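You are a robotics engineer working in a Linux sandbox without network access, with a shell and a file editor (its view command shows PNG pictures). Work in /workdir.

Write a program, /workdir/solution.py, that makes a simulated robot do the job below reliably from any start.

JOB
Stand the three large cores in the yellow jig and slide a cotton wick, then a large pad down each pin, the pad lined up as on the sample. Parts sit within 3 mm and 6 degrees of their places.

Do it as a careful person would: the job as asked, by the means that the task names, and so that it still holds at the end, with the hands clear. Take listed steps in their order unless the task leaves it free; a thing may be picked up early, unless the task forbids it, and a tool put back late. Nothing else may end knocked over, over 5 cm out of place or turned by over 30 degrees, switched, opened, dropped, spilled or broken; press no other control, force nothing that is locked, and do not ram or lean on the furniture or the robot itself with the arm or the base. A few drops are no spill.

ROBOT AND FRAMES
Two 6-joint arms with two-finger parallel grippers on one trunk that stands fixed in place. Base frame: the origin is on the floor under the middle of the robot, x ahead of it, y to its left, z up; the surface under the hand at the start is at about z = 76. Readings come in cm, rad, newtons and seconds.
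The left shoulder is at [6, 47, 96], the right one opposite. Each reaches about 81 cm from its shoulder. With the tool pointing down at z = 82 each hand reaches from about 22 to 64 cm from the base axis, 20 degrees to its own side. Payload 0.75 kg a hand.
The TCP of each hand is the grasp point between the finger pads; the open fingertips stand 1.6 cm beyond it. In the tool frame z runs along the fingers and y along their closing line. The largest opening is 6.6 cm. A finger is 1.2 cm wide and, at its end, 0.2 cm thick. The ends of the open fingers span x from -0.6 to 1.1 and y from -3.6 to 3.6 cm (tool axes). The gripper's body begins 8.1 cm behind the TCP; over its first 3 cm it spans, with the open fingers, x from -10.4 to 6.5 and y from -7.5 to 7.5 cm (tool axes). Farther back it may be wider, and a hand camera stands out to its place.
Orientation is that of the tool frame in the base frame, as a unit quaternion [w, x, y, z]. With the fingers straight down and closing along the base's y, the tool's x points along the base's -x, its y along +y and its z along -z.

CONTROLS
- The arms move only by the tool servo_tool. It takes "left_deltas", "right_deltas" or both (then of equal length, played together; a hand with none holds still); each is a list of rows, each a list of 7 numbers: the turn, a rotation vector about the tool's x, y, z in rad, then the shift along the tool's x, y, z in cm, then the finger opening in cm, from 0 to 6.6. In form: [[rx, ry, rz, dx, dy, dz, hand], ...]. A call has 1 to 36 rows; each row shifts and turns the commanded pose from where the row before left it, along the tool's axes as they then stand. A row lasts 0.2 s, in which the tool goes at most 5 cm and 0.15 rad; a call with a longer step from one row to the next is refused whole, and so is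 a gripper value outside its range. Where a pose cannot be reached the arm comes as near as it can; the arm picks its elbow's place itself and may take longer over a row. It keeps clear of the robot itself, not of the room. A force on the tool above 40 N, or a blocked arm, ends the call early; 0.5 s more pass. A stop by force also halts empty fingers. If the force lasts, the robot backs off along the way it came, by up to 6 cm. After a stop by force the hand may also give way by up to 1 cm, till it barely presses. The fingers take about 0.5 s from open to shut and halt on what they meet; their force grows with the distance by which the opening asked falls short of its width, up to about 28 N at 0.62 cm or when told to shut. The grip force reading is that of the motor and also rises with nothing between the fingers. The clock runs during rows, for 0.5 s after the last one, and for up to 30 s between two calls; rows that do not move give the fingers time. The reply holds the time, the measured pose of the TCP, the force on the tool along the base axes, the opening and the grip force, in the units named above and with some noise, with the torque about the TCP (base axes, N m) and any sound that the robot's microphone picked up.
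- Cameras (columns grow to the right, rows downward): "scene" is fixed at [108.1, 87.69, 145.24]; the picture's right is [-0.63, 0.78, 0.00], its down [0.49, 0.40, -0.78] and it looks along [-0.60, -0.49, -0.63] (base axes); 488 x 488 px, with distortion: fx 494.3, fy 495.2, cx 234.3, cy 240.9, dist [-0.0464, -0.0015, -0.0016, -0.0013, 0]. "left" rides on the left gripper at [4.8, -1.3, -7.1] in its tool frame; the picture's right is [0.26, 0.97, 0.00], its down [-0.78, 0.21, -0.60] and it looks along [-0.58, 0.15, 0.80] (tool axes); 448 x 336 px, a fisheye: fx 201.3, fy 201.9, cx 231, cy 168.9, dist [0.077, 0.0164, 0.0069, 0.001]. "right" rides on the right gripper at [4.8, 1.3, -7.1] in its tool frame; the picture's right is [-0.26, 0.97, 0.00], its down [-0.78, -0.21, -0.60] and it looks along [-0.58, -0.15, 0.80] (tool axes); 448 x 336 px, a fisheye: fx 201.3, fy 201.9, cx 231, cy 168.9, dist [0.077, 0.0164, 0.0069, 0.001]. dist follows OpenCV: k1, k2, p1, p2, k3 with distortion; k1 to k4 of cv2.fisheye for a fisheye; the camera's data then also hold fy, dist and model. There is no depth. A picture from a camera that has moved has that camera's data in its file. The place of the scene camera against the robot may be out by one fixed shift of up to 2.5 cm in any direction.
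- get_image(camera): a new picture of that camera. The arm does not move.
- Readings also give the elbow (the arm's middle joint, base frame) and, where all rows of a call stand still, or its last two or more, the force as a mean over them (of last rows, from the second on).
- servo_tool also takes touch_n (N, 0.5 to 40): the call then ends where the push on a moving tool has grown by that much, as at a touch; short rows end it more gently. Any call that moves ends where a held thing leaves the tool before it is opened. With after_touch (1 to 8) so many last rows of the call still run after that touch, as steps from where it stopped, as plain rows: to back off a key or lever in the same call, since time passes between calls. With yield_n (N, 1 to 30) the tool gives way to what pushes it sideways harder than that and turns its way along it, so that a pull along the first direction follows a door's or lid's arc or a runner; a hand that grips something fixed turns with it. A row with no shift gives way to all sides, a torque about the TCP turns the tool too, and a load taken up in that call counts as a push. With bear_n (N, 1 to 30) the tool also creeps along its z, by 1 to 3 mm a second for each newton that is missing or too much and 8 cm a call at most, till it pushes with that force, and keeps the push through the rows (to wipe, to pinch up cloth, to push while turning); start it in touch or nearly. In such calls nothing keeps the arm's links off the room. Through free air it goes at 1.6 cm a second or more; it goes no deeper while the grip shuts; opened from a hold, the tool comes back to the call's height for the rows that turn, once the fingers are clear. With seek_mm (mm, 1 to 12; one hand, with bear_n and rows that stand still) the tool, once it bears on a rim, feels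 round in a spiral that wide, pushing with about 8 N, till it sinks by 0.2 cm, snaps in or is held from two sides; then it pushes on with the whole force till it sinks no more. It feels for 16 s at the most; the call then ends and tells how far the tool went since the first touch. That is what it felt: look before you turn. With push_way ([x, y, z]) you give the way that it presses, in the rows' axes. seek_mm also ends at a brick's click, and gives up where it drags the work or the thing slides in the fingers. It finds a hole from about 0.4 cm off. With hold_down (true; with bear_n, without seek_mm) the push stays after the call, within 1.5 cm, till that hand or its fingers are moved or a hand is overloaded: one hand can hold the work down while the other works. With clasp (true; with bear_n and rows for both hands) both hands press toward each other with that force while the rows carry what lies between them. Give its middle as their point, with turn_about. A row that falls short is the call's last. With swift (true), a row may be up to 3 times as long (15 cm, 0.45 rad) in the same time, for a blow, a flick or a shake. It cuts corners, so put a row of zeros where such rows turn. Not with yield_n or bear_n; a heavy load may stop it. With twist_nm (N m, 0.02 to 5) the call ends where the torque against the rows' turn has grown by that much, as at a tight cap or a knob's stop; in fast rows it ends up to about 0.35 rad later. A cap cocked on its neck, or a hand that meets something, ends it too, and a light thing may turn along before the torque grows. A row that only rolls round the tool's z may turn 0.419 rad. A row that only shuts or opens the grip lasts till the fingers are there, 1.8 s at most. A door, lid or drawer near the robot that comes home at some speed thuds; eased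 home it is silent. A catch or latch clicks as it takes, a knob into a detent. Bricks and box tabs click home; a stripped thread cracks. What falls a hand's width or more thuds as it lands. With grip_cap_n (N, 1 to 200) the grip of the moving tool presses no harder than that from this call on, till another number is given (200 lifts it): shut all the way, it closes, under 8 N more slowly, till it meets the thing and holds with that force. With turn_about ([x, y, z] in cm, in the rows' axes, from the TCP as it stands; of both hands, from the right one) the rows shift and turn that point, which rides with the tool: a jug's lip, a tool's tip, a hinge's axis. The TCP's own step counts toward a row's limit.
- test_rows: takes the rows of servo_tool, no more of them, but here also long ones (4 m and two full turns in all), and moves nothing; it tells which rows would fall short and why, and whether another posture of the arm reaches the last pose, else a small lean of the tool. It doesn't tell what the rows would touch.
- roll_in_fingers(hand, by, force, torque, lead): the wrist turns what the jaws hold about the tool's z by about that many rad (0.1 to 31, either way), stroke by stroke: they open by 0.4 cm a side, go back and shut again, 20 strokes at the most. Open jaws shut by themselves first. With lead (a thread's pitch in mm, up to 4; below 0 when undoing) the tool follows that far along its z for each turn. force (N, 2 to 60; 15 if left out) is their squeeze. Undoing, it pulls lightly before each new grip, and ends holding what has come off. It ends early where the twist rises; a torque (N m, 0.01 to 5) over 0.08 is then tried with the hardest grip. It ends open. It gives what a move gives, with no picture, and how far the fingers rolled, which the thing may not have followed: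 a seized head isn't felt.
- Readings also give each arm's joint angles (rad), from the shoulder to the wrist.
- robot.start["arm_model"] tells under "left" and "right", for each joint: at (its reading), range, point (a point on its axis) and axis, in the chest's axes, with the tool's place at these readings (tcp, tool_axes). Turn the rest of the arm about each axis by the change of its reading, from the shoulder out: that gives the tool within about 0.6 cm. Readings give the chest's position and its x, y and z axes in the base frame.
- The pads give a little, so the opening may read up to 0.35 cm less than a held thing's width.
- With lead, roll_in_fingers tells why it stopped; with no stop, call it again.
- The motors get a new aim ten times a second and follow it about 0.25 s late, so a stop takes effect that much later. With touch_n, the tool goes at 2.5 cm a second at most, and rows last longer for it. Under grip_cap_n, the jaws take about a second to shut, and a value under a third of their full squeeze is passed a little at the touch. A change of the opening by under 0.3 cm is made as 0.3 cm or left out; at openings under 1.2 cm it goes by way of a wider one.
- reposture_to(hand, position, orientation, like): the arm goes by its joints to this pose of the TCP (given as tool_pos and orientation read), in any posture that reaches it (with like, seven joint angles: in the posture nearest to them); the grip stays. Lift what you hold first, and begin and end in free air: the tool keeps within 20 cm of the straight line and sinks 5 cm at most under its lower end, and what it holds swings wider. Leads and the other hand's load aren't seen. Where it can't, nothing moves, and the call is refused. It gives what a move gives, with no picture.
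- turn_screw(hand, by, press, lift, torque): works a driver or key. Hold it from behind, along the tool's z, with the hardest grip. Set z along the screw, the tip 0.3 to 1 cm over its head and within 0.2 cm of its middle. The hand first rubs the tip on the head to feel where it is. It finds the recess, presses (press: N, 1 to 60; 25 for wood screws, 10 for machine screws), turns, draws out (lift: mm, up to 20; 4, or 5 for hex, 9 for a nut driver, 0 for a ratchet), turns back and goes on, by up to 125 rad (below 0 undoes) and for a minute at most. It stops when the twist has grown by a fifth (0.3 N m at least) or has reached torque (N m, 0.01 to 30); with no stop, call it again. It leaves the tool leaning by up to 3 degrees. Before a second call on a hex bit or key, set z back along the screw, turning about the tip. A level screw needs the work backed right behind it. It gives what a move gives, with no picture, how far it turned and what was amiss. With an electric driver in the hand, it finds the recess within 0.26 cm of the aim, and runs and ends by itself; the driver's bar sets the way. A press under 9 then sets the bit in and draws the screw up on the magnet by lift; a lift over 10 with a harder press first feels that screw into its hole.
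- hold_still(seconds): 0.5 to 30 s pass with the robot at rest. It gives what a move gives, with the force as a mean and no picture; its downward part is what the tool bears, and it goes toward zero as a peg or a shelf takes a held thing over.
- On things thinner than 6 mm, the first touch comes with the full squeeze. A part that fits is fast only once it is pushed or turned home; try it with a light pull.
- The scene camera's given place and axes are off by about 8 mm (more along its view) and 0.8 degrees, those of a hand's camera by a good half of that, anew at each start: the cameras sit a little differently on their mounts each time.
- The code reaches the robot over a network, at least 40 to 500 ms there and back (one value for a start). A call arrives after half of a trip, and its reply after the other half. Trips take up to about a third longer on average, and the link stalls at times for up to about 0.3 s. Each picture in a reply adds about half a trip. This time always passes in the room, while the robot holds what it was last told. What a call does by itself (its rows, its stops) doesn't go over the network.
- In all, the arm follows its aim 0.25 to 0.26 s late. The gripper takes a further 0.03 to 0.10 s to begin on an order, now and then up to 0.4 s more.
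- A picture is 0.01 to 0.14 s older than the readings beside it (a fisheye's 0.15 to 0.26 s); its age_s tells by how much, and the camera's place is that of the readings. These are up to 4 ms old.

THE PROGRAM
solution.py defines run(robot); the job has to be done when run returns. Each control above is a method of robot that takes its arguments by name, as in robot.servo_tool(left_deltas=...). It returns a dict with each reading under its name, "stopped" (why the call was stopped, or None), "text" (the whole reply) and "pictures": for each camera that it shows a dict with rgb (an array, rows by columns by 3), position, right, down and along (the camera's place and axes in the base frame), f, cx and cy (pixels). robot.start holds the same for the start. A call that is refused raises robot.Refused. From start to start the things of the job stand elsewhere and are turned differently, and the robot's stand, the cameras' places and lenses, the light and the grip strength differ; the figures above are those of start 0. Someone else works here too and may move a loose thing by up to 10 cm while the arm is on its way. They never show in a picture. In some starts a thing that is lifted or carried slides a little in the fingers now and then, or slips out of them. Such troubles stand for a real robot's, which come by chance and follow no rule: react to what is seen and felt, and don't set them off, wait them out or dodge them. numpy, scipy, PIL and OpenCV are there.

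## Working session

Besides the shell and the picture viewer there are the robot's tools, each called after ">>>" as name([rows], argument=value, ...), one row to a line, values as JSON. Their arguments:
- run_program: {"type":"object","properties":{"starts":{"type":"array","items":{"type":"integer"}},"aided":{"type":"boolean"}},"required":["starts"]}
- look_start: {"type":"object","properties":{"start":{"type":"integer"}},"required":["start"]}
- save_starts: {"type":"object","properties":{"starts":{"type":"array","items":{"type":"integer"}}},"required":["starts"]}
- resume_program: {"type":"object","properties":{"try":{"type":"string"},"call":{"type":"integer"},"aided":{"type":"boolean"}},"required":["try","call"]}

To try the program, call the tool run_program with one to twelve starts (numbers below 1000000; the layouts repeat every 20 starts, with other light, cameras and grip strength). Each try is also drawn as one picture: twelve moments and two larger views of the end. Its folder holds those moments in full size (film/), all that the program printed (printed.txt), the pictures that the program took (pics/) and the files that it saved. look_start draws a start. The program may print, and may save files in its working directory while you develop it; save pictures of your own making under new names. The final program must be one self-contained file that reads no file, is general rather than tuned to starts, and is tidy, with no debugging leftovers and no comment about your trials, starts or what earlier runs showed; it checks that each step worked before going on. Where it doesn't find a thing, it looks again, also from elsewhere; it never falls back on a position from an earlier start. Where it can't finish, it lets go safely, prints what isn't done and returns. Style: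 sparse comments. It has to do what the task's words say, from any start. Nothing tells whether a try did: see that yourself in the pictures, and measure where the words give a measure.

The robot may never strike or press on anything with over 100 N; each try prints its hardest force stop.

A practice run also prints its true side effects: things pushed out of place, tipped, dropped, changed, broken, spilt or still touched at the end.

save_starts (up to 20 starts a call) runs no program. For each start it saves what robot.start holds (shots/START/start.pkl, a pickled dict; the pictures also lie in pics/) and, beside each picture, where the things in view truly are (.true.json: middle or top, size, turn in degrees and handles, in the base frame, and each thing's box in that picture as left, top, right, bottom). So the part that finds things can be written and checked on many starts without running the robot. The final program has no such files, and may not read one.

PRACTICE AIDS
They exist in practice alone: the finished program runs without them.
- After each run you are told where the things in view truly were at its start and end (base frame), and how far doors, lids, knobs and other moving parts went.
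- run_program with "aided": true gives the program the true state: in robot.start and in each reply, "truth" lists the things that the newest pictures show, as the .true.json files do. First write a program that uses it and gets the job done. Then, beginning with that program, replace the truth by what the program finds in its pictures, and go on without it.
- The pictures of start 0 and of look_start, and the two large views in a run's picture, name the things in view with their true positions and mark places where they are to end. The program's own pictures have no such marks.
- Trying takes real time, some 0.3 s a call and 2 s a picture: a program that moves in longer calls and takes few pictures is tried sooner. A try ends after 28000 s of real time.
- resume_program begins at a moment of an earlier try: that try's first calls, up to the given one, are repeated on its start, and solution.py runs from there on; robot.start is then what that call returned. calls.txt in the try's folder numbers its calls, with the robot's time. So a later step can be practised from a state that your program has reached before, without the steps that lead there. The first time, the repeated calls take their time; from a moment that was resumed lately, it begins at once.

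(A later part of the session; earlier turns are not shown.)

```bash
cd /workdir; cat src/d_plan.py src/e_bench.py
```

```text
# ---------------------------------------------------------------- parts

FLIP_Z, FLIP_X = turn(Z, np.array([0, np.pi])), turn(X, np.array([0, np.pi]))


def leaning(frame, depth, angles):
    """Tool poses that close along a frame's x and lean from its z, with the camera below or above."""
    tools = frame @ turn(X, -np.array(angles) * DEG) @ pose(R=np.column_stack([Y, X, -Z]))
    return (tools[:, None] @ FLIP_Z @ pose((-0.3, 0, -depth))).reshape(-1, 4, 4)


class Grip:
    """Ways to hold a part across one width, in sets of a given merit."""

    def __init__(self, width, *sets):
        self.width, self.opening = width, width + 1.3
        self.holds = np.vstack([holds for _, holds in sets])
        self.merit = np.hstack([np.full(len(holds), merit) for merit, holds in sets])


def across(width, height):
    """A grip from above on the long sides of an oval part, the more upright the better."""
    frame = pose(height * Z) @ turn(Z, 90 * DEG)
    return Grip(width, *((0.7 - 0.004 * angle, leaning(frame, 1.1, [angle])) for angle in range(0, 61, 10)))


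class Kind:
    """A sort of part, with its z along the pin or the bore.

    The first grip is for fitting it, the last for putting it right; any may shift it out of a
    tight spot. Its origin lies `seat` above the table or the core's flange when it is home, and
    `foot` above its own lower end, which has to pass the pocket's mouth or the pin's tip at the
    height `mouth`. At home it may be turned by `swing` degrees.
    """

    def __init__(self, name, outline, blocks, same, grips, rests, force, seat, foot, mouth, swing):
        self.name, self.outline, self.blocks, self.same = name, outline, blocks, same.reshape(-1, 4, 4)
        self.grips, self.rests, self.force, self.swing = grips, np.array(rests), force, swing
        self.seat, self.foot, self.stroke = seat, foot, mouth + foot - seat
        self.in_sight = 21 + 11 * blocks[0][1][0]  # How far off it can still be made out.
        self.spheres = np.vstack([grid(*(np.linspace(c - h, c + h, int(h * 1.5) + 2)
                                         for c, h in zip(*block)), [0]) for block in blocks])


CORE = Kind("core", core_outline, same=FLIP_Z, force=25, seat=5.25, foot=4.7, mouth=2.95, swing=4.5,
            blocks=[((0, 0, -2.3), (1.95, 0.9, 2.3)), ((0, 0, -0.2), (2.2, 1.2, 0.2)),
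                    ((0, 0, 2.3), (0.2, 0.2, 2.3))],
            grips=[Grip(4.4, (1, leaning(pose(-0.2 * Z), 0.9, range(30, 141, 5)))),
                   Grip(3.8, (0.7, leaning(pose(-3.2 * Z), 1.0, range(50, 141, 10)))),
                   across(2.45, -0.2)],
            rests=[*(pose(1.25 * Z) @ turn(X, 85 * DEG) @ FLIP_Z), pose(4.7 * Z)])
WICK = Kind("wick", wick_outline, force=7, seat=1.8, foot=1.2, mouth=PIN_TIP, swing=91,
            same=turn(Z, np.arange(0, 360, 20) * DEG)[:, None] @ FLIP_X,
            blocks=[((0, 0, 0), (0.4, 0.4, 1.2))],
            grips=[Grip(0.8, (1, leaning(pose(0.4 * Z), 1.1, (25, 32))[::2]),
                        (0.5, leaning(pose((0, 0.05, 0.2)), 1.45, (55, 62, 70, 85))),
                        (0.45, leaning(pose((0, 0.22, 0.2)), 1.45, (36, 45))))],
            rests=[pose(0.4 * Z) @ turn(X, 90 * DEG), pose(1.2 * Z)])
PAD = Kind("pad", pad_outline, force=12, seat=1.72, foot=1.7, mouth=PIN_TIP, swing=2.5,
           same=FLIP_Z[:, None] @ FLIP_X, blocks=[((0, 0, 0), (2.2, 1.25, 1.7))],
           grips=[Grip(4.4, (1, leaning(pose(0.1 * Z), 0.9, range(25, 91, 5)))),
                  Grip(3.4, (0.7, leaning(turn(X, 90 * DEG) @ turn(Z, 90 * DEG), 0.9, range(0, 51, 10)))),
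                  across(2.5, 0)],
           rests=[pose(1.25 * Z) @ turn(X, 90 * DEG), pose(1.7 * Z),
                  *(pose(2.2 * Z) @ turn(Y, 90 * DEG) @ turn(Z, roll * DEG) for roll in (-16, 16))])
ORDER = (CORE, WICK, PAD)


class Part:
    def __init__(self, kind, T):
        self.kind, self.T, self.placed = kind, T, False

    def boxes(self, grow=0.0):
        return [box(centre, np.add(half, grow), self.T) for centre, half in self.kind.blocks]


def on_table(T, shift, swing):
    """The covariance of a part that is free to slide and turn on the table."""
    return free_in(pose(T[:3, 3]), T, shift, shift, 0.1, 0.035, 0.035, swing)


def colour_mask(view, kind):
    """Where a picture has the part's colours: black and amber for a core, white for the others."""
    low, high = view.rgb.min(2), view.rgb.max(2)
    table = np.median(high[view.free & (view.rgb[..., 1] > 1.4 * view.rgb[..., 0] + 8)])
    if kind is CORE:
        return (high < 0.55 * table) | (view.planes[..., YELLOW] > 0.12 * high + 6)
    return (low > 0.75 * high) & (high > 0.8 * table)


def shows(view, kind, T):
    """Whether a picture has a part's place near enough, nearly whole, and in the part's colour."""
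    eye = (inv(T) @ view.T)[:3, 3]
    centre, half = kind.blocks[0]
    heart = view.project(apply(T, centre + grid(*[(-0.5, 0, 0.5)] * 3) * half))
    return (norm(eye) < kind.in_sight and colour_mask(view, kind)[view.pixel(heart)].mean() > 0.6
            and view.sees(apply(T, kind.outline(eye)[:, :3])).mean() > 0.6)


def likely_spots(kind, views, taken):
    """The places where a part may lie, the most telling first."""
    size, cell = (5 if kind is WICK else 11), 0.25
    share, seen = 0, 0
    for view in views:
        mask = colour_mask(view, kind).astype(np.float32)
        flat, free, points = plan_view(view, mask, 1.3 * kind.rests[0][2, 3], (1, 6), (21.5, 39), cell)
        eye = view.T[:3, 3] - points
        far = norm(eye, axis=-1)
        free &= far < kind.in_sight
        free[free] = ~blocked(points[free], view.T[:3, 3], taken)
        weight = free * eye[..., 2] ** 3 / far**5
        share, seen = share + flat * weight, seen + weight
    bare = distance(points.reshape(-1, 3), taken).reshape(share.shape) > 0.3
    share = bare * share / (seen + 1e-5)
    blob = cv2.blur(share, (size, size)) - cv2.blur(share, (3 * size, 3 * size))
    for _ in range(30 if kind is WICK else 16):
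        at = np.unravel_index(blob.argmax(), blob.shape)
        if blob[at] < 0.15:
            break
        blob[norm(points - points[at], axis=-1) < 0.28 * size] = 0
        yield points[at] * (1, 1, 0)
    if kind is WICK:
        yield from RACK + grid((-0.6, 0.6), np.arange(-4.2, 4.3, 1.2), [0.6])


def find_parts(kind, views, taken, wanted):
    """Up to so many loose parts of a kind, away from the boxes that are taken."""
    found = []
    for spot in likely_spots(kind, views, taken):
        fits, found = found + identify(kind, views, spot, taken), []
        for merit, T in sorted(fits, key=lambda fit: -fit[0]):
            if all(norm((T - other)[:3, 3]) > (1.2 if kind is WICK else 2.7) for _, other in found):
                found.append((merit, T))
        if sum(merit > 0.85 for merit, _ in found) >= wanted:
            break
    return found[:wanted]


def best_views(views, spot):
    """The few pictures that show a place best."""
    around = spot * (1, 1, 0) + grid((-2, 0, 2), (-2, 0, 2), [max(spot[2], 1.5)])
    views = [view for view in views if view.free[view.pixel(view.project(around))].mean() > 0.7]
    return sorted(views, key=lambda view: norm(view.T[:3, 3] - spot) ** 2 / view.T[2, 3])[:3]


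def identify(kind, views, spot, taken):
    """Tries a part in each way it can rest near a spot; gives the merit and pose of those that fit."""
    views = best_views(views, spot)
    if not views:
        return []
    shifts = np.arange(-5, 5.1) * (0.15 if kind is WICK else 0.3)
    shifts = pose(spot + grid(shifts, shifts, [0])[np.roll(np.arange(121), -60)])
    middle = pose((0, 0, 2.4 if kind is CORE else 0))
    results = []
    for number, rest in enumerate(kind.rests):
        tried, odds = [], 0.08 if number else 0
        for yaw in np.arange(0, 360 if kind is CORE else 180, 12) * DEG:
            poses = shifts @ turn(Z, yaw) @ pose((rest @ middle)[:3, 3] * (1, 1, 0)) @ rest
            merit = sum(view.match(kind.outline((inv(poses[0]) @ view.T)[:3, 3])[::2], poses) for view in views)
            tried.append((merit.max() / len(views), poses[merit.argmax()]))
        merit, T = max(tried, key=lambda entry: entry[0])
        if merit > 0.25:
            fit = Fit([(view, kind.outline) for view in views], T, on_table(T, 0.4, 0.15), (4, 3, 3, 2, 2))
            apart = (gaps(fit.T, kind.spheres, taken).min() > -0.6 * kind.rests[0][2, 3]
                     and distance(fit.T[None, :3, 3], taken).min() > 0)
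            clear = fit.support - odds > (0.66 if kind is CORE else 0.72)
            if apart and clear and any(shows(view, kind, fit.T) for view in views):
                results.append((fit.support - odds, fit.T))
    return results

# ---------------------------------------------------------------- moving about

PARKED = np.array([0.15, -0.3, 1.9, 0, 1.45, 0])
Move = collections.namedtuple("Move", "hand part grip hold goal stopover")


def weakest(a, b):
    return np.minimum(a, b) + 0.1 * (a + b)


def likest(part, goal):
    """Of the like ways for a part to sit at a goal, the one nearest to how it is turned now."""
    ways = goal @ part.kind.same
    return ways[(ways[:, :3, :3] * part.T[:3, :3]).sum((1, 2)).argmax()]


def pick_path(T):
    return np.stack([T, T @ pose(-3 * Z), T @ pose(-7 * Z), pose(3.5 * Z) @ T], -3)


def place_path(T, height):
    return np.stack([T, pose(height / 2 * Z) @ T, pose((height + 1) * Z) @ T, T @ pose(-4 * Z)], -3)


class Bench:
    """The two hands, the parts, and the ways between them."""

    def __init__(self, robot):
        self.hands = [Hand(robot, "left"), Hand(robot, "right")]
        self.parts, self.held, self.in_hand = [], None, None
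        self.setbacks, self.random, self.searching = 0, np.random.default_rng(0), False

    def part_boxes(self, *without):
        return [b for part in self.parts if part not in (*without, self.held) for b in part.boxes()]

    def obstacles(self, hand, *without):
        unseen = [box((0, 0, -47), (200, 200, 50))] if self.searching else []
        return FIXTURES + CLUTTER + unseen + [hand.platform()] + self.part_boxes(*without)

    def body(self, hand):
        spheres = gripper_spheres(hand.side, hand.width if self.held else max(hand.opening, hand.width))
        if self.held is None:
            return spheres
        load = self.held.kind.spheres.copy()
        load[:, :3] = apply(self.in_hand, load[:, :3])
        return np.vstack([spheres, load])

    @staticmethod
    def is_parked(hand):
        return np.abs(hand.q - PARKED).max() < 0.15

    def route(self, hand, q):
        """Postures that lead to another, drawn back or raised as far as is needed; None if there are none."""
        spheres, boxes = self.body(hand), self.obstacles(hand)
        ends = gaps(hand.tool_at(np.array([hand.q, q])), spheres, boxes).min(-1)
        back = hand.straight(hand.tool @ pose(-5 * Z))
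        lifts = sorted(itertools.product((0, 0.06, 0.14, 0.27, 0.45), repeat=2), key=sum)
        starts = [hand.q] if back is None else [hand.q, back[-1]]
        for room, folded, start, lift in itertools.product((2, 0.6), (False, True), starts, lifts):
            knots = [hand.q, start, *(p - up * SHOULDER for p, up in zip((start, q), lift)), q]
            if folded:
                knots.insert(3, np.r_[(start[0] + q[0]) / 2, -0.1, 1.4, 0, 1.2, (start[5] + q[5]) / 2])
            path = hand.tool_at(np.vstack([np.linspace(a, b, int(np.abs(b - a).max() / 0.04) + 2)
                                           for a, b in zip(knots, knots[1:])]))
            away = norm(path[:, None, :3, 3] - path[[0, -1], :3, 3], axis=-1)
            needed = np.minimum((ends - 0.3 + 0.1 * room * away).min(1), room)
            if all(np.all(gaps(path[k::4], spheres, boxes).min(-1) > needed[k::4]) for k in (2, 0, 1, 3)):
                return knots[1:]
        return None

    def travel(self, hand, q):
        """Takes a hand to a posture, with the other one out of the way."""
        for other in self.hands:
            if other is not hand and q is not PARKED and not self.is_parked(other):
                self.travel(other, PARKED)
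        knots = self.route(hand, q) if leeway(q) > -0.1 else None
        if knots is None:
            raise Trouble(f"there is no free way for the {hand.name} arm")
        hand.sweep(*knots)

    def viewpoint(self, hand, target, span, steep=(55, 70, 85), headings=range(0, 360, 20), near=None):
        """The handiest posture that shows a point beside the fingers from so far off, or None."""
        heading, slope, roll = grid(headings, steep, range(0, 360, 20)).T * DEG
        tools = (pose(target) @ turn(Z, heading) @ turn(Y, np.pi / 2 + slope) @ turn(Z, roll)
                 @ pose(-span * Z) @ turn(X, -0.38) @ inv(hand.mount))
        q = hand.joints(tools)
        room = leeway(q)
        cost = norm((q - (hand.q if near is None else near)) * (2, 2, 2, 1, 1, 0.6), axis=1)
        order = [i for i in np.argsort(cost - 3 * np.minimum(room, 0.3)) if room[i] > 0.03]
        spheres, boxes = self.body(hand), self.obstacles(hand)
        return next((q[i] for i in order if gaps(tools[i], spheres, boxes).min() > 2.5), None)

    def look(self, hand, target, span, **how):
        q = self.viewpoint(hand, target, span, **how)
        if q is None or self.route(hand, q) is None:
            return None
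        self.travel(hand, q)
        return hand.picture()

    def find_jig(self, hand):
        """Looks about until the jig shows, and sets a hand's base by it; gives that picture."""
        for x, y in ((0, 0), (-6, -10), (-6, 10), (6, 0), (6, 14), (6, -14), (-12, 0)):
            view = self.look(hand, (x, y, 0), 30, steep=(65, 80))
            jig = view and spot_jig(view)
            if jig is not None:
                trial = copy.copy(hand)
                trial.base, trial.sightings = inv(jig) @ hand.base, []
                if trial.calibrate(view):
                    hand.base = trial.base
                    return view
        raise Trouble("the jig was not found")

    def get_bearings(self, hand):
        """Calibrates a hand against the jig; gives the pictures that this took."""
        views, s = [self.find_jig(hand)], -hand.side
        tour = [((-5, 0, 0), 22, 50, 0, 3.5, 0), ((0, 0, 0), 19, 45, -60, 5, 0),
                ((-9, 14 * s, 0), 28, 80, -20, WIDE, 0), ((-2, 22 * s, 0), 28, 85, -60, WIDE, -2.6),
                ((-6, 4 * s, 0), 22, 85, 0, WIDE, -2.6)]
        for target, span, slope, heading, hand.opening, roll in tour:
            view = self.look(hand, target, span, steep=(slope - 8, slope), near=np.r_[hand.q[:5], roll],
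                             headings=s * heading + np.array([-20, 0, 20]))
            views += [view] if view else []
            if len(views) == 4 and view and hand.find_fingers(views).support < 0.5:
                raise Trouble(f"the {hand.name} camera does not show the fingers")
        for view in views:
            hand.mask_fingers(view)
            hand.calibrate(view)
        log('  sightings', len(hand.sightings))  #D
        if len(hand.sightings) < 3:
            raise Trouble(f"the {hand.name} camera does not show the jig well enough")
        for view in views:
            hand.mask_fingers(view)
        return views

    # ------------------------------------------------------------ choosing grips

    def ease(self, hand, paths, opening, boxes=None):
        """How comfortably a hand can go through each of these short paths; -inf where it cannot."""
        q = hand.joints(paths)
        room = leeway(q).min(-1)
        able = (room > 0) & (np.abs(q - q[..., :1, :]).max((-1, -2)) < 1)
        ease = np.where(able, np.minimum(room / 0.35, 1), -np.inf)
        if boxes is not None and able.any():
            spheres = gripper_spheres(hand.side, opening)
            gap = gaps(paths[able], spheres, boxes).min(1)
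            tips = spheres[:, 2] > -2
            spare = np.minimum(gap[:, tips].min(1) / 0.3, gap[:, ~tips].min(1) / 1.2)
            ease[able] = np.where(spare > 0, ease[able] * np.minimum(0.2 + spare, 1), -np.inf)
        return ease

    def pick_ease(self, hand, part, tools, grip, exact=True):
        ease = self.ease(hand, pick_path(tools), grip.opening, self.obstacles(hand, part) if exact else None)
        # After setbacks in a row, chance has a say, so that what failed is not just tried again.
        return ease * self.random.uniform(1 - np.clip(0.25 * (self.setbacks - 1), 0, 0.7), 1, ease.shape)

    def place_ease(self, hand, part, tools, opening, height, exact=True):
        return self.ease(hand, place_path(tools, height), opening, self.obstacles(hand, part) if exact else None)

    def plan(self, parts, goals):
        """The best next move, if any: straight to a goal, or to a stopover on the table for a new grip."""
        kind = parts[0].kind
        grip = kind.grips[0]
        holds = kind.same[:, None] @ grip.holds
        takes = np.array([[self.pick_ease(hand, part, part.T @ holds, grip) for part in parts]
                          for hand in self.hands])[:, :, None]
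        puts = np.array([[self.place_ease(hand, parts[0], goal @ holds, grip.opening, kind.stroke).max(0)
                          for goal in goals] for hand in self.hands]) * grip.merit
        direct = weakest(takes, puts[:, None, :, None])
        h, p, g, side, k = np.unravel_index(direct.argmax(), direct.shape)
        best = (direct.max(), Move(self.hands[h], parts[p], grip, holds[side, k], g, None))
        if best[0] < 0.5:
            g = puts.max((0, 2)).argmax()
            for part in sorted(parts, key=lambda part: norm(part.T[:3, 3] - goals[g][:3, 3])):
                ease, move = self.plan_stopover(part, self.ways_to_take(part), puts[:, g])
                if 0.6 * ease > best[0]:
                    best = (0.6 * ease, move)
                if ease > 0.5:
                    break
        return best[1] if best[0] > 0 else None

    def plan_adjustment(self, part, goal, number):
        """The handiest way to take hold of a part that is in its pocket or on its pin already."""
        grip = part.kind.grips[-1]
        holds = (part.kind.same[:, None] @ grip.holds).reshape(-1, 4, 4)
        ease = np.array([self.pick_ease(hand, part, part.T @ holds, grip)
                         * (0.2 + self.pick_ease(hand, part, likest(part, goal) @ holds, grip).clip(0))
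                         for hand in self.hands])
        h, k = np.unravel_index((ease * np.tile(grip.merit, len(part.kind.same))).argmax(), ease.shape)
        if ease[h, k] < 0:
            raise Trouble(f"a {part.kind.name} cannot be taken hold of to put it right")
        return Move(self.hands[h], part, grip, holds[k], number, None)

    def ways_to_take(self, part):
        """For each hand and grip, some of the holds that can be had, and their ease."""
        ways = []
        for hand, grip in itertools.product(self.hands, part.kind.grips):
            holds = part.kind.same[:, None] @ grip.holds
            ease = (self.pick_ease(hand, part, part.T @ holds, grip) * grip.merit).ravel()
            able = np.flatnonzero(ease > 0)
            able = able[::len(able) // 12 + 1]
            if len(able):
                ways.append((hand, grip, holds.reshape(-1, 4, 4)[able], ease[able]))
        return ways

    def free_places(self, part):
        """Poses on the bare table for a part, resting the way it does now if that is steady."""
        kind = part.kind
        rests = (kind.rests[:2, None] @ kind.same).reshape(-1, 4, 4)
        rests = rests[np.unique(rests[:, 2, :3].round(2) + 0, axis=0, return_index=True)[1]]
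        likeness = rests[:, 2, :3] @ part.T[2, :3]
        rests = rests[[likeness.argmax()] if likeness.max() > 0.7 else slice(None)]
        x, y, yaw = grid(np.arange(-16, 4, 3), np.arange(-27, 36, 3), np.arange(0, 360, 20) * DEG).T
        places = ((pose(np.column_stack([x, y, 0 * x])) @ turn(Z, yaw))[:, None] @ rests).reshape(-1, 4, 4)
        spheres = kind.spheres[::3]
        room = gaps(places, spheres, FIXTURES[1:] + CLUTTER + self.part_boxes(part)).min(1)
        edge = (apply(places, spheres[:, :3])[..., :2] - (-19, -31)).min((1, 2))
        return places[(room > 2) & (edge > 0)]

    def plan_stopover(self, part, ways, puts):
        """The best place to lay a part down, so that a hand can take it in a hold that puts allows."""
        main, places = part.kind.grips[0], self.free_places(part)
        if not ways or not len(places):
            return -np.inf, None
        moves = [(hand, part, grip, hold) for hand, grip, holds, _ in ways for hold in holds]

        def rate(places, exact):
            there = np.hstack([self.place_ease(hand, part, places[:, None] @ holds, grip.opening, 2, exact)
                               .clip(None, ease) for hand, grip, holds, ease in ways])
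            again = places[:, None, None] @ part.kind.same[:, None]
            onward = [np.minimum(self.pick_ease(hand, part, again @ main.holds[put > 0], main, exact), put[put > 0])
                      .max((1, 2), initial=-np.inf) for hand, put in zip(self.hands, puts)]
            carry = norm(places[:, :3, 3] - part.T[:3, 3], axis=1)
            return weakest(there.max(1), np.max(onward, 0)) - 0.003 * carry, there.argmax(1)

        places = places[::len(places) * len(part.kind.same) // 20000 + 1]
        rough = np.hstack([rate(some, False)[0] for some in np.array_split(places, len(places) // 50 + 1)])
        order = [i for i in np.argsort(-rough) if rough[i] > 0]
        best = (-np.inf, None)
        for first in range(0, min(len(order), 300), 10):
            some = places[order[first:first + 10]]
            ease, way = rate(some, True)
            k = ease.argmax()
            if ease[k] > best[0]:
                best = (ease[k], Move(*moves[way[k]], None, some[k]))
            if best[0] > 0.8 * rough[order[first]]:
                break
        return best
```

```bash
cd /workdir; sed -n 1,270p src/f_job.py
```

```text
# ---------------------------------------------------------------- the job

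SCREENS = [FIXTURES[1], box(SAMPLE + 5 * Z, (1.2, 2.2, 3.5))]
SEATS = [pose((0, y, CORE.seat)) @ turn(Z, 90 * DEG) for y in POCKETS]
ON_PEGS = pose(PEGS + 1.8 * Z)
PINCH = pose((0.3, 0, 1))
ROLL = spread(0, 0, 0, 0, 0, 0.1)  # An oval part may roll as the fingers shut on it.
SLIDE = (0.35, 0.04, 0.35, 0.02, 0.12, 0.02)
SEATED = spread(0.12, 0.12, 0.25, 0.03, 0.03, 0.12)
NARROW = 5.2  # The widest opening that has room between two stacks.
MAX_STEPS, MAX_SETBACKS = 50, 8


def misfit(T, goal):
    """How far a part is from its goal: sideways and upward in cm, in tilt and turn in degrees."""
    d = inv(goal) @ T
    swing = np.arctan2(d[1, 0], d[0, 0]) / DEG
    return norm(d[:2, 3]), (T - goal)[2, 3], np.arccos(min(abs(d[2, 2]), 1)) / DEG, abs((swing + 90) % 180 - 90)


def is_home(kind, T, goal, slack=1.0):
    return np.all(np.less(misfit(T, goal), slack * np.array([0.35, 0.3, 6, kind.swing])))


def is_entered(kind, T, goal):
    """Whether a part is in its pocket or on its pin, home or not."""
    return np.all(np.less(misfit(T, goal), (0.7, kind.stroke, 20, 91)))


def home(index, kind):
    return SEATS[index] if kind is CORE else SEATS[index] @ pose(kind.seat * Z)


def perches(kind, goal):
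    """Where a part may have come to rest: at its goal, turned about its pin, or on top of the wick."""
    if kind is not PAD:
        return [goal]
    return [pose(up * Z) @ goal @ turn(Z, yaw * DEG) for up in (0, 2.9) for yaw in (0, 30, -30, 60, -60, 90)]


class Job(Bench):
    def __init__(self, robot):
        super().__init__(robot)
        self.parts, self.stacks = [Part(WICK, peg) for peg in ON_PEGS], [[] for _ in POCKETS]
        self.move, self.gripped, self.glimpses, self.lost_at = None, None, [], RACK

    def waiting(self, kind):
        """The stacks that need a part of this kind next."""
        return [index for index, stack in enumerate(self.stacks) if len(stack) == ORDER.index(kind)]

    def loose(self, kind):
        return [part for part in self.parts if part.kind is kind and not part.placed]

    def missing(self, kind):
        return len(POCKETS) - sum(part.kind is kind for part in self.parts)

    # ------------------------------------------------------------ seeing

    def screened(self, view, part=None):
        """A view without what the other parts and the fixtures hide."""
        boxes = self.part_boxes(part) + (SCREENS if part else SCREENS[1:])
        return view.behind(boxes + view.screens)

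    def locate(self, part, views, T, covariance, method=search):
        fit = method([(self.screened(view, part), part.kind.outline) for view in views], T, covariance)
        log('  locate', part.kind.name, [v.n for v in views], 'sup %.2f n %d' % (fit.support, fit.count), 'moved', delta(T, fit.T), 'true', against(part.kind, fit.T, views[-1]))  #D
        note(what='fit', kind=part.kind.name, views=[v.n for v in views], Ts=[v.T for v in views], T=fit.T, prior=T, screens=[self.screened(v, part).screens for v in views])  #D
        return fit

    def look_closely(self, hand, point):
        """Pictures of a point from two sides."""
        hand.opening = WIDE
        views = [self.look(hand, point, 14, steep=(30, 45), headings=side * np.arange(15, 90, 15)) for side in (-1, 1)]
        return [view for view in views if view]

    def look_down(self, hand, point):
        """A picture from well above a point, which shows how a pad is turned, by either hand."""
        for hand in sorted(self.hands, key=lambda other: other is not hand):
            hand.opening = WIDE
            view = self.look(hand, point, 15, steep=(58, 70))
            if view:
                return [view]
        return []

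    def shows_at(self, hand, part, views, places, covariance, least=0.57):
        """Whether a part is at one of these places; looks again from elsewhere if need be."""
        for again in (False, True):
            views = self.look_closely(hand, places[0][:3, 3]) if again else views
            fits = []
            for place in places if views else []:
                fits.append(self.locate(part, views, place, covariance))
                if fits[-1].support > 0.75:
                    break
            best = max(fits, key=lambda fit: fit.support, default=None)
            if best and best.support > (least if again else least + 0.11):
                part.T = best.T
                return True
        return False

    def confirm(self, hand, part, views, places, covariance):
        if not self.shows_at(hand, part, views, places, covariance):
            self.lose(part, "is not where it was put")

    def survey(self, views):
        """Checks the parts on the table against these pictures and adds those that are missing."""
        for part in self.loose(CORE) + self.loose(PAD):
            near = best_views(views, part.T[:3, 3])
            if near and part.T[2, 3] < 3:
                fit = self.locate(part, near, part.T, on_table(part.T, 0.3, 0.1), Fit)
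                part.T = fit.T
                if fit.support < 0.6:
                    self.parts.remove(part)
        for peg in ON_PEGS:
            wick, near = Part(WICK, peg), best_views(views, peg[:3, 3])
            if near and self.missing(WICK) and np.all(distance(peg[None, :3, 3], self.part_boxes()) > 0.5):
                if self.locate(wick, near, peg, on_table(peg, 0.1, 0.01), Fit).support > 0.55:
                    self.parts.append(wick)
        screens = [b for part in self.parts if part.placed for b in part.boxes()] + SCREENS
        for kind in (CORE, PAD, WICK):
            if self.missing(kind):
                taken = FIXTURES[1:] + self.part_boxes() + (CLUTTER if kind is WICK else [])
                found = find_parts(kind, [view.behind(screens) for view in views], taken, self.missing(kind))
                log(kind.name, [(round(m, 2), T[:2, 3].round(1), against(kind, T, views[0])) for m, T in found])  #D
                self.parts += [Part(kind, T) for _, T in found]

    def check_others(self, view, part):
        """Notices in passing when a part that lay nearby has gone."""
        for other in self.loose(CORE) + self.loose(PAD):
            if other is not part and norm((other.T - view.T)[:3, 3]) < 28:
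                fit = self.locate(other, [view], other.T, on_table(other.T, 0.3, 0.1), Fit)
                if fit.count > 40 and fit.support < 0.35:
                    self.lose(other, "has been moved")

    def check_label(self, core, view, doubt, support):
        """Makes sure of which side a core shows: its label tells best how it is turned."""
        if unit((inv(core.T) @ view.T)[:3, 3])[1] < -0.5:
            fit = self.locate(core, [view], core.T @ FLIP_Z[1], doubt)
            if fit.support > support - 0.08:
                core.T = fit.T
                raise Trouble("a core lies the other way up")

    def search_stacks(self, within):
        """Looks whether a part that was lost is in a pocket or on a pin after all."""
        for kind in ORDER:
            for index in self.waiting(kind):
                part = Part(kind, home(index, kind))
                if (self.move and self.missing(kind) and norm(part.T[:2, 3] - self.lost_at[:2]) < within
                        and not any(is_entered(kind, other.T, part.T) for other in self.loose(kind))):
                    hand = self.move.hand
                    views = self.look_down(hand, part.T[:3, 3]) if kind is PAD else []
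                    if self.shows_at(hand, part, views, perches(kind, part.T), 2 * SEATED, 0.66):
                        self.parts.append(part)

    def hunt(self):
        """Looks for missing parts where one was lost, then all over the table, then more closely."""
        for within, span, spots in ((4, 19, self.lost_at[:2] + grid((-4, 4), (-5, 5))),
                                    (0, 27, grid((-11, 8), (-22, -5, 12, 28))),
                                    (np.inf, 16, grid((-15, -5, 7), range(-26, 35, 12)))):
            self.search_stacks(within)
            self.searching = any(self.missing(kind) for kind in ORDER)
            if not self.searching:
                return
            views = []
            for hand in sorted(self.hands, key=Bench.is_parked):
                hand.opening = WIDE
                views += [self.look(hand, (x, y, 0), span, steep=(60, 75, 88))
                          for x, y in spots if (y < 0) == (hand.side > 0)]
            self.searching = False
            if any(views):
                self.survey([view for view in views if view])

    def glimpse(self, hand, view):
        """A picture in the tool's frame, and the held part's outline as the fingers squeeze it."""
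        kind = self.held.kind
        ratio = min(hand.width / self.move.grip.width, 1) if kind is PAD else 1
        return view.at(hand.mount), squashed(kind.outline, self.in_hand[1, :3], ratio)

    def still_holds(self, hand):
        """Goes by the grip; as foam may leave no trace in its force, a pad is looked for as well."""
        if hand.is_holding() or self.held.kind is not PAD:
            return hand.is_holding()
        fit = search([self.glimpse(hand, hand.picture())], self.in_hand, free_in(PINCH, self.in_hand, *SLIDE) + ROLL)
        log('  still holds', hand.pinch, 'sup %.2f' % fit.support)  #D
        return fit.support > 0.6

    def track(self, hand):
        """Takes a picture, and follows how the held part sits in the fingers, where it may slide."""
        if not self.still_holds(hand):
            raise Trouble(f"the {self.held.kind.name} has left the fingers")
        view = hand.picture()
        glimpse = self.glimpse(hand, view)
        T, doubt = self.gripped
        if self.glimpses:
            fit = Fit([glimpse], self.in_hand, free_in(PINCH, T, [0.04] * 3, [0.02] * 3), (2, 2))
        else:
            fit = search([glimpse], T, doubt)
        log('  track', view.n, 'sup %.2f n %d' % (fit.support, fit.count), hand.width, hand.pinch)  #D
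        if fit.support < 0.72:
            loose = free_in(PINCH, self.in_hand, *SLIDE) + ROLL
            slid = search([glimpse], self.in_hand, loose)
            log('    slid', 'sup %.2f n %d' % (slid.support, slid.count), delta(self.in_hand, slid.T))  #D
            if slid.support > max(0.62, fit.support + 0.2):
                T, doubt = self.gripped = self.in_hand, loose
                fit, self.in_hand, self.glimpses = slid, slid.T, []
        if fit.support > 0.5:
            self.glimpses = self.glimpses[-2:] + [glimpse]
            self.in_hand = Fit(self.glimpses, T, doubt, (2, 2), start=fit.T).T
        log('    in hand', self.in_hand[:3, 3].round(2), delta(T, self.in_hand), against(self.held.kind, hand.tool @ self.in_hand, view))  #D
        note(what='fit', kind=self.held.kind.name, views=[view.n], Ts=[view.T], T=hand.tool @ self.in_hand, prior=T, screens=[[]], ratio=hand.width / self.move.grip.width)  #D
        return view.behind(Part(self.held.kind, hand.tool @ self.in_hand).boxes(0.1))

    # ------------------------------------------------------------ taking and laying down

    def lose(self, part, why):
        self.parts.remove(part)
        self.lost_at = part.T[:3, 3]
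        raise Trouble(f"a {part.kind.name} {why}")

    def approach(self, hand, part, grip, hold):
        """Brings the open fingers round a part, looking at it on the way."""
        start, views = part.T, []
        doubt = on_table(start, *((0.25, 0.1) if part.kind is WICK else (0.5, 0.12)))
        if any(is_entered(part.kind, start, home(index, part.kind)) for index in self.waiting(part.kind)):
            doubt = 2 * SEATED
        hand.opening = grip.opening
        self.travel(hand, hand.joints(start @ hold @ pose(-7 * Z)))
        for back in (3, 0):
            views.append(hand.picture())
            fit = self.locate(part, views, start, doubt)
            if fit.support < 0.58 and not back:
                views = views[-1:]
                fit = self.locate(part, views, start, doubt)
            if fit.support < 0.55:
                self.lose(part, "is not where it was")
            part.T = fit.T
            if back and part.kind is CORE:
                self.check_label(part, views[0], doubt, fit.support)
            if back and not self.setbacks:
                self.check_others(views[0], part)
            if misfit(part.T, start)[0] > 0.6 and self.pick_ease(hand, part, (part.T @ hold)[None], grip) < 0:
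                raise Trouble(f"a {part.kind.name} has to be taken another way")
            hand.glide(part.T @ hold @ pose(-back * Z), 0.6 + 0.2 * back)
        hand.settle(part.T @ hold, 0.12)
        part.T = self.locate(part, views + [hand.picture()], part.T, doubt / 4, Fit).T

    def clasp(self, hand, part, grip, squeeze):
        """Shuts the fingers on a part; the foam pad is only squeezed by a share of its width."""
        T = inv(hand.tool) @ part.T
        width = grip.width * (1 - squeeze) if part.kind is PAD else grip.width
        hand.grip(width if part.kind is PAD else 0, grip_cap_n=part.kind.force)
        log('  grip', hand.width, hand.pinch, hand.force)  #D
        if not max(width - 0.45, 0.75 * width) < hand.width < grip.width + 0.3:
            raise Trouble(f"the fingers did not shut squarely on a {part.kind.name}")
        self.held, self.in_hand, self.glimpses = part, pose(-T[1, 3] * Y) @ T, []
        self.gripped = self.in_hand, free_in(PINCH, self.in_hand, 0.07, 0.03, 0.07, 0.015, 0.025, 0.015) + ROLL

    def tool_for(self, T, height=0.0):
        return pose(height * Z) @ T @ inv(self.in_hand)

    def release(self, hand, opening):
        """Lets go and draws back; gives a picture from there."""
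        self.held = None
        hand.grip(opening)
        hand.withdraw(-4 * hand.tool[:3, 2])
        return hand.picture()

    def lay_down(self, hand, place):
        self.travel(hand, hand.joints(self.tool_for(place, 2.5)))
        self.track(hand)
```

```bash
cd /workdir; sed -n 271,530p src/f_job.py
```

```text
        hand.glide(self.tool_for(place, 0.7))
        with contextlib.suppress(Trouble):
            hand.glide(self.tool_for(place, -0.1), 0.3, learn=False)
        part, self.held.T = self.held, place
        self.confirm(hand, part, [self.release(hand, self.move.grip.opening)], [place], on_table(place, 0.4, 0.12))

    # ------------------------------------------------------------ fitting

    def facing(self, hand, goal):
        """Of the like ways for the held part to sit at a goal, the one that suits the arm best."""
        kind = self.held.kind
        ways = goal @ kind.same
        ease = self.place_ease(hand, self.held, ways @ inv(self.in_hand), self.move.grip.width + 0.3, kind.stroke)
        if ease.max() < 0:
            raise Trouble(f"the {kind.name} cannot be fitted as it is held")
        return ways[ease.argmax()]

    def vantage(self, hand, view, over, side, outline, T):
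        """A tool pose to one side of another, from where the hand and its load hide little of a thing."""
        across = over[:3, 1]
        ahead, aside = grid((0, 2.5, 4, -3), (0, 1, 2, 3)).T
        tools = pose(np.outer(ahead, np.cross(Z, across)) * np.sign(np.cross(Z, across) @ over[:3, 2])
                     + np.outer(side * aside, across)) @ over
        q = hand.joints(tools)
        able = (leeway(q) > 0.03) & (np.abs(q - q[0]).max(1) < 0.7)
        able &= gaps(tools, self.body(hand), self.obstacles(hand)).min(1) > 0.7
        merit = 0.12 * aside - 0.04 * np.abs(ahead)
        for k, tool in enumerate(tools):
            there = view.at(tool @ hand.mount).behind(Part(self.held.kind, tool @ self.in_hand).boxes(0.1))
            merit[k] += there.sees(apply(T, outline((inv(T) @ there.T)[:3, 3])[:, :3])).mean()
        log('  vantage', ahead[np.where(able, merit, -1).argmax()], aside[np.where(able, merit, -1).argmax()], np.where(able, merit, -1).max().round(2))  #D
        return tools[np.where(able, merit, -1).argmax()]

    def sight(self, hand, view, goal, core):
        """Looks at a pocket or a pin from both sides, and gives the goal as this hand sees it."""
        kind, views = self.held.kind, []
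        thing = (core_outline, core.T) if core else (station_outline, np.eye(4))
        for side in (-1, 1):
            tool = self.vantage(hand, view, self.tool_for(goal, kind.stroke + 1.2), side, *thing)
            self.travel(hand, hand.joints(tool))
            views.append(self.track(hand))
        if core is None:
            fit = Fit([(self.screened(view), station_outline) for view in views], np.eye(4),
                      free_in(goal, np.eye(4), [0.15] * 3, [0.006] * 3), (4, 3, 2, 2))
            log('  station', 'sup %.2f n %d' % (fit.support, fit.count), delta(goal, fit.T @ goal))  #D
            return fit.T @ goal
        fit = self.locate(core, views, core.T, spread([0.15] * 3, [0.015] * 3))
        return fit.T @ inv(core.T) @ goal if fit.support > 0.5 else goal

    def height_over(self, hand, goal):
        return (hand.tool @ self.in_hand - goal)[2, 3]

    def enter(self, hand, goal, core):
        """Gets the held part into its pocket or over its pin; gives the goal as last seen."""
        view = self.track(hand)
        kind, gap = self.held.kind, 0.4
        nominal = self.facing(hand, goal)
        foot = pose(-kind.foot * np.sign(nominal[2, 2]) * Z)
        for shift in (0, 0, 0.12, -0.12, 0.2, -0.2):
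            goal = self.sight(hand, view, nominal, core)
            # The line of sight is the least certain direction, so later tries feel along it.
            aim = pose(shift * unit((goal - hand.tool @ hand.mount)[:3, 3] * (1, 1, 0))) @ goal
            hand.glide(self.tool_for(goal, kind.stroke + gap + 0.3), 0.7)
            for _ in range(2):
                before = self.in_hand
                over = pose(-gap * hand.sinking()[1]) @ self.tool_for(aim, kind.stroke)
                hand.settle(over, 0.07 if kind is WICK else 0.1, self.in_hand @ foot, tries=8)
                self.track(hand)
                if norm((before @ foot - self.in_hand @ foot)[:3, 3]) < 0.08:
                    break
            log('  over', delta(goal @ foot, hand.tool @ self.in_hand @ foot) - np.r_[kind.stroke * Z, 0, 0, 0])  #D
            hand.dip(self.tool_for(aim, kind.stroke - 1.1), gap + 0.2)
            if kind is PAD:
                self.track(hand)
            log('  dipped', delta(goal @ foot, hand.tool @ self.in_hand @ foot) - np.r_[kind.stroke * Z, 0, 0, 0], hand.force)  #D
            if self.height_over(hand, goal) < kind.stroke - 0.55:
                return goal
            hand.glide(pose(1.5 * Z) @ hand.tool, 0.5, learn=False)
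        raise Trouble(f"the {kind.name} does not go in")

    def slide_home(self, hand, goal):
        """Lowers the held part to its seat in stages, easing it where it catches."""
        heights = [h for h in (2.4, 1.2) if h < self.height_over(hand, goal) - 0.4] + [-0.15]
        nudges = [0.15 * X, -0.15 * X, 0.15 * Y, -0.15 * Y]
        while heights:
            with contextlib.suppress(Trouble):
                hand.glide(self.tool_for(goal, heights[0]), 0.35, learn=False)
            log('  down', heights[0], delta(goal, hand.tool @ self.in_hand), hand.force, hand.width, hand.pinch)  #D
            if self.height_over(hand, goal) < heights[0] + 0.55:
                heights.pop(0)
            elif not nudges:
                return
            else:
                with contextlib.suppress(Trouble):
                    hand.glide(pose(nudges.pop()) @ self.tool_for(goal, heights[0] + 0.3), 0.3, learn=False)

    def fit(self, hand, part, index):
        """Carries the held part to a stack and slides it down."""
        core = None if part.kind is CORE else self.stacks[index][0]
        goal = self.enter(hand, home(index, part.kind), core)
        if part.kind is PAD:
            # A squeezed pad's bore is too narrow for the wick. Eased, it may slide down by itself.
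            hand.settle(self.tool_for(goal, 3.4), 0.15, self.in_hand, tries=3)
            for squeeze in (0.75, 0.4):
                hand.grip(self.move.grip.width - squeeze)
            log('  eased', hand.width, hand.pinch)  #D
            if hand.pinch < FIRM / 2:
                return
        self.slide_home(hand, goal)

    def adjust(self, hand, part, index):
        """Turns and presses home a part that is in its pocket or on its pin already."""
        goal = likest(part, home(index, part.kind))
        if misfit(part.T, goal)[0] < 0.3:
            goal[:2, 3] = part.T[:2, 3]
        height = self.height_over(hand, goal)
        with contextlib.suppress(Trouble):
            hand.towards(self.tool_for(goal, height + 0.1), 0.35, learn=False)
            hand.settle(self.tool_for(goal, height + 0.1), 0.07, self.in_hand, tries=4)
        log('  turned', delta(goal, hand.tool @ self.in_hand), hand.force, hand.width, hand.pinch)  #D
        if height > 0.2:
            self.slide_home(hand, goal)

    def finish(self, hand, part, index):
        """Lets go of a fitted part and looks how it sits; tells whether it is home."""
        goal = home(index, part.kind)
        if part.kind is CORE and (hand.tool @ self.in_hand)[:3, 0] @ goal[:3, 0] < 0:
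            goal = goal @ FLIP_Z[1]
        part.T = goal
        views = [self.release(hand, min(self.move.grip.opening, NARROW))]
        if part.kind is PAD and unit((views[0].T - goal)[:3, 3])[2] < 0.8:
            views = self.look_down(hand, goal[:3, 3])
        self.confirm(hand, part, views, perches(part.kind, goal), SEATED)
        log('  misfit', np.round(misfit(part.T, goal), 2))  #D
        if not is_home(part.kind, part.T, goal, slack=min(1 + 0.15 * self.setbacks, 1.5)):
            return False
        self.stacks[index].append(part)
        part.T, part.placed, self.setbacks = goal, True, 0
        return True

    def move_one(self, kind):
        """Fits one more part of a kind, puts one right, or lays one down where it can be taken better."""
        indices, parts = self.waiting(kind), self.loose(kind)
        goals = [home(index, kind) for index in indices]
        amiss = [(part, goal, k) for part in parts for k, goal in enumerate(goals)
                 if is_entered(kind, part.T, goal)]
        move = self.plan_adjustment(*amiss[0]) if amiss else self.plan(parts, goals)
        if move is None:
            self.lose(parts[0], "lies where no way was found to take it")
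        hand, part, grip, hold, k, stopover = self.move = move
        log('MOVE', kind.name, hand.name, part.T[:2, 3].round(1), grip.width, describe(hold), goals[k][1, 3].round(1) if stopover is None else stopover[:2, 3].round(0), 'ADJUST' * bool(amiss))  #D
        self.approach(hand, part, grip, hold)
        self.clasp(hand, part, grip, squeeze=0.14 if amiss else 0.25)
        if amiss:
            self.adjust(hand, part, indices[k])
        else:
            hand.glide(pose(3.5 * Z) @ hand.tool, 0.5)
            if stopover is not None:
                return self.lay_down(hand, stopover)
            self.fit(hand, part, indices[k])
        if not self.finish(hand, part, indices[k]) and amiss:
            raise Trouble(f"a {kind.name} does not sit right yet")

    # ------------------------------------------------------------ the course of the work

    def free_hand(self):
        """Lays down what is still held after a step has gone wrong, and draws the hand back."""
        hand, part, grip = self.move.hand, self.held, self.move.grip
        if part is not None and self.still_holds(hand):
            hand.withdraw(np.clip(12.5 - (hand.tool @ self.in_hand)[2, 3], 1, 6) * Z)
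            places = self.free_places(part)
            ease = self.place_ease(hand, part, places @ inv(self.in_hand), grip.opening, 2)
            self.lay_down(hand, places[(ease - 0.01 * norm(places[:, :3, 3] - hand.tool[:3, 3], axis=1)).argmax()])
        elif hand.opening < grip.width + 0.5 or part is not None:
            if part is not None:
                self.parts.remove(part)
                self.lost_at = hand.tool[:3, 3]
            self.held = None
            hand.grip(grip.opening)
            hand.withdraw(-4 * hand.tool[:3, 2])

    def inspect(self):
        """Looks over the finished stacks; a pad that is amiss is taken off the list of those done."""
        for index, stack in enumerate(self.stacks):
            hand, pad, goal = self.move.hand, stack.pop(), home(index, PAD)
            pad.placed = False
            self.confirm(hand, pad, self.look_down(hand, goal[:3, 3]), perches(PAD, goal), SEATED)
            log('  INSPECT', np.round(misfit(pad.T, goal), 2))  #D
            if not is_home(PAD, pad.T, goal, slack=1.6):
                raise Trouble("a pad has shifted on its pin")
            stack.append(pad)
            pad.placed = True

    def begin(self):
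        left, right = self.hands
        views = self.get_bearings(left)
        right.base = left.base
        self.survey(views + self.get_bearings(right))

    def work(self):
        """Goes on until every stack is seen to be right; tells whether it got there."""
        self.begin()
        for _ in range(MAX_STEPS):
            try:
                if self.move:
                    self.free_hand()
                self.hunt()
                checkpoint(self)  #D
                if all(len(stack) == len(ORDER) for stack in self.stacks):
                    self.inspect()
                    return True
                kind = next(kind for kind in ORDER if self.waiting(kind))
                if not self.loose(kind):
                    raise Trouble(f"a {kind.name} cannot be found")
                self.move_one(kind)
            except Trouble as trouble:
                print(f"Setback: {trouble}.")
                log('TROUBLE', trouble)  #D
                self.setbacks += 1
                if self.setbacks > MAX_SETBACKS:
                    break
        return False

    def stand_down(self):
        """Lets go of whatever is held, as low as it can be brought, and parks both hands."""
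        if self.held is not None:
            with contextlib.suppress(Trouble):
                self.free_hand()
        if self.held is not None:
            hand, self.held = self.move.hand, None
            aim = hand.drive.aim
            hand.send([pose(-hand.tool[2, 3] * Z) @ aim], touch_n=12)
            hand.grip(self.move.grip.opening)
        for hand in sorted(self.hands, key=Bench.is_parked):
            with contextlib.suppress(Trouble):
                if self.route(hand, PARKED) is None:
                    hand.withdraw(-6 * hand.tool[:3, 2])
                self.travel(hand, PARKED)


def run(robot):
    job, done = Job(robot), False
    try:
        done = job.work()
    except (Trouble, np.linalg.LinAlgError) as trouble:
        print(f"Stopping: {trouble}.")
    job.stand_down()
    if done:
        print("Done: each of the three cores stands in the jig with its wick and its pad.")
        return
    print("The job is not finished.")
    for number, stack in enumerate(job.stacks, 1):
        if len(stack) < len(ORDER):
            print(f"Pocket {number} from the right lacks its " + ", ".join(k.name for k in ORDER[len(stack):]) + ".")
```

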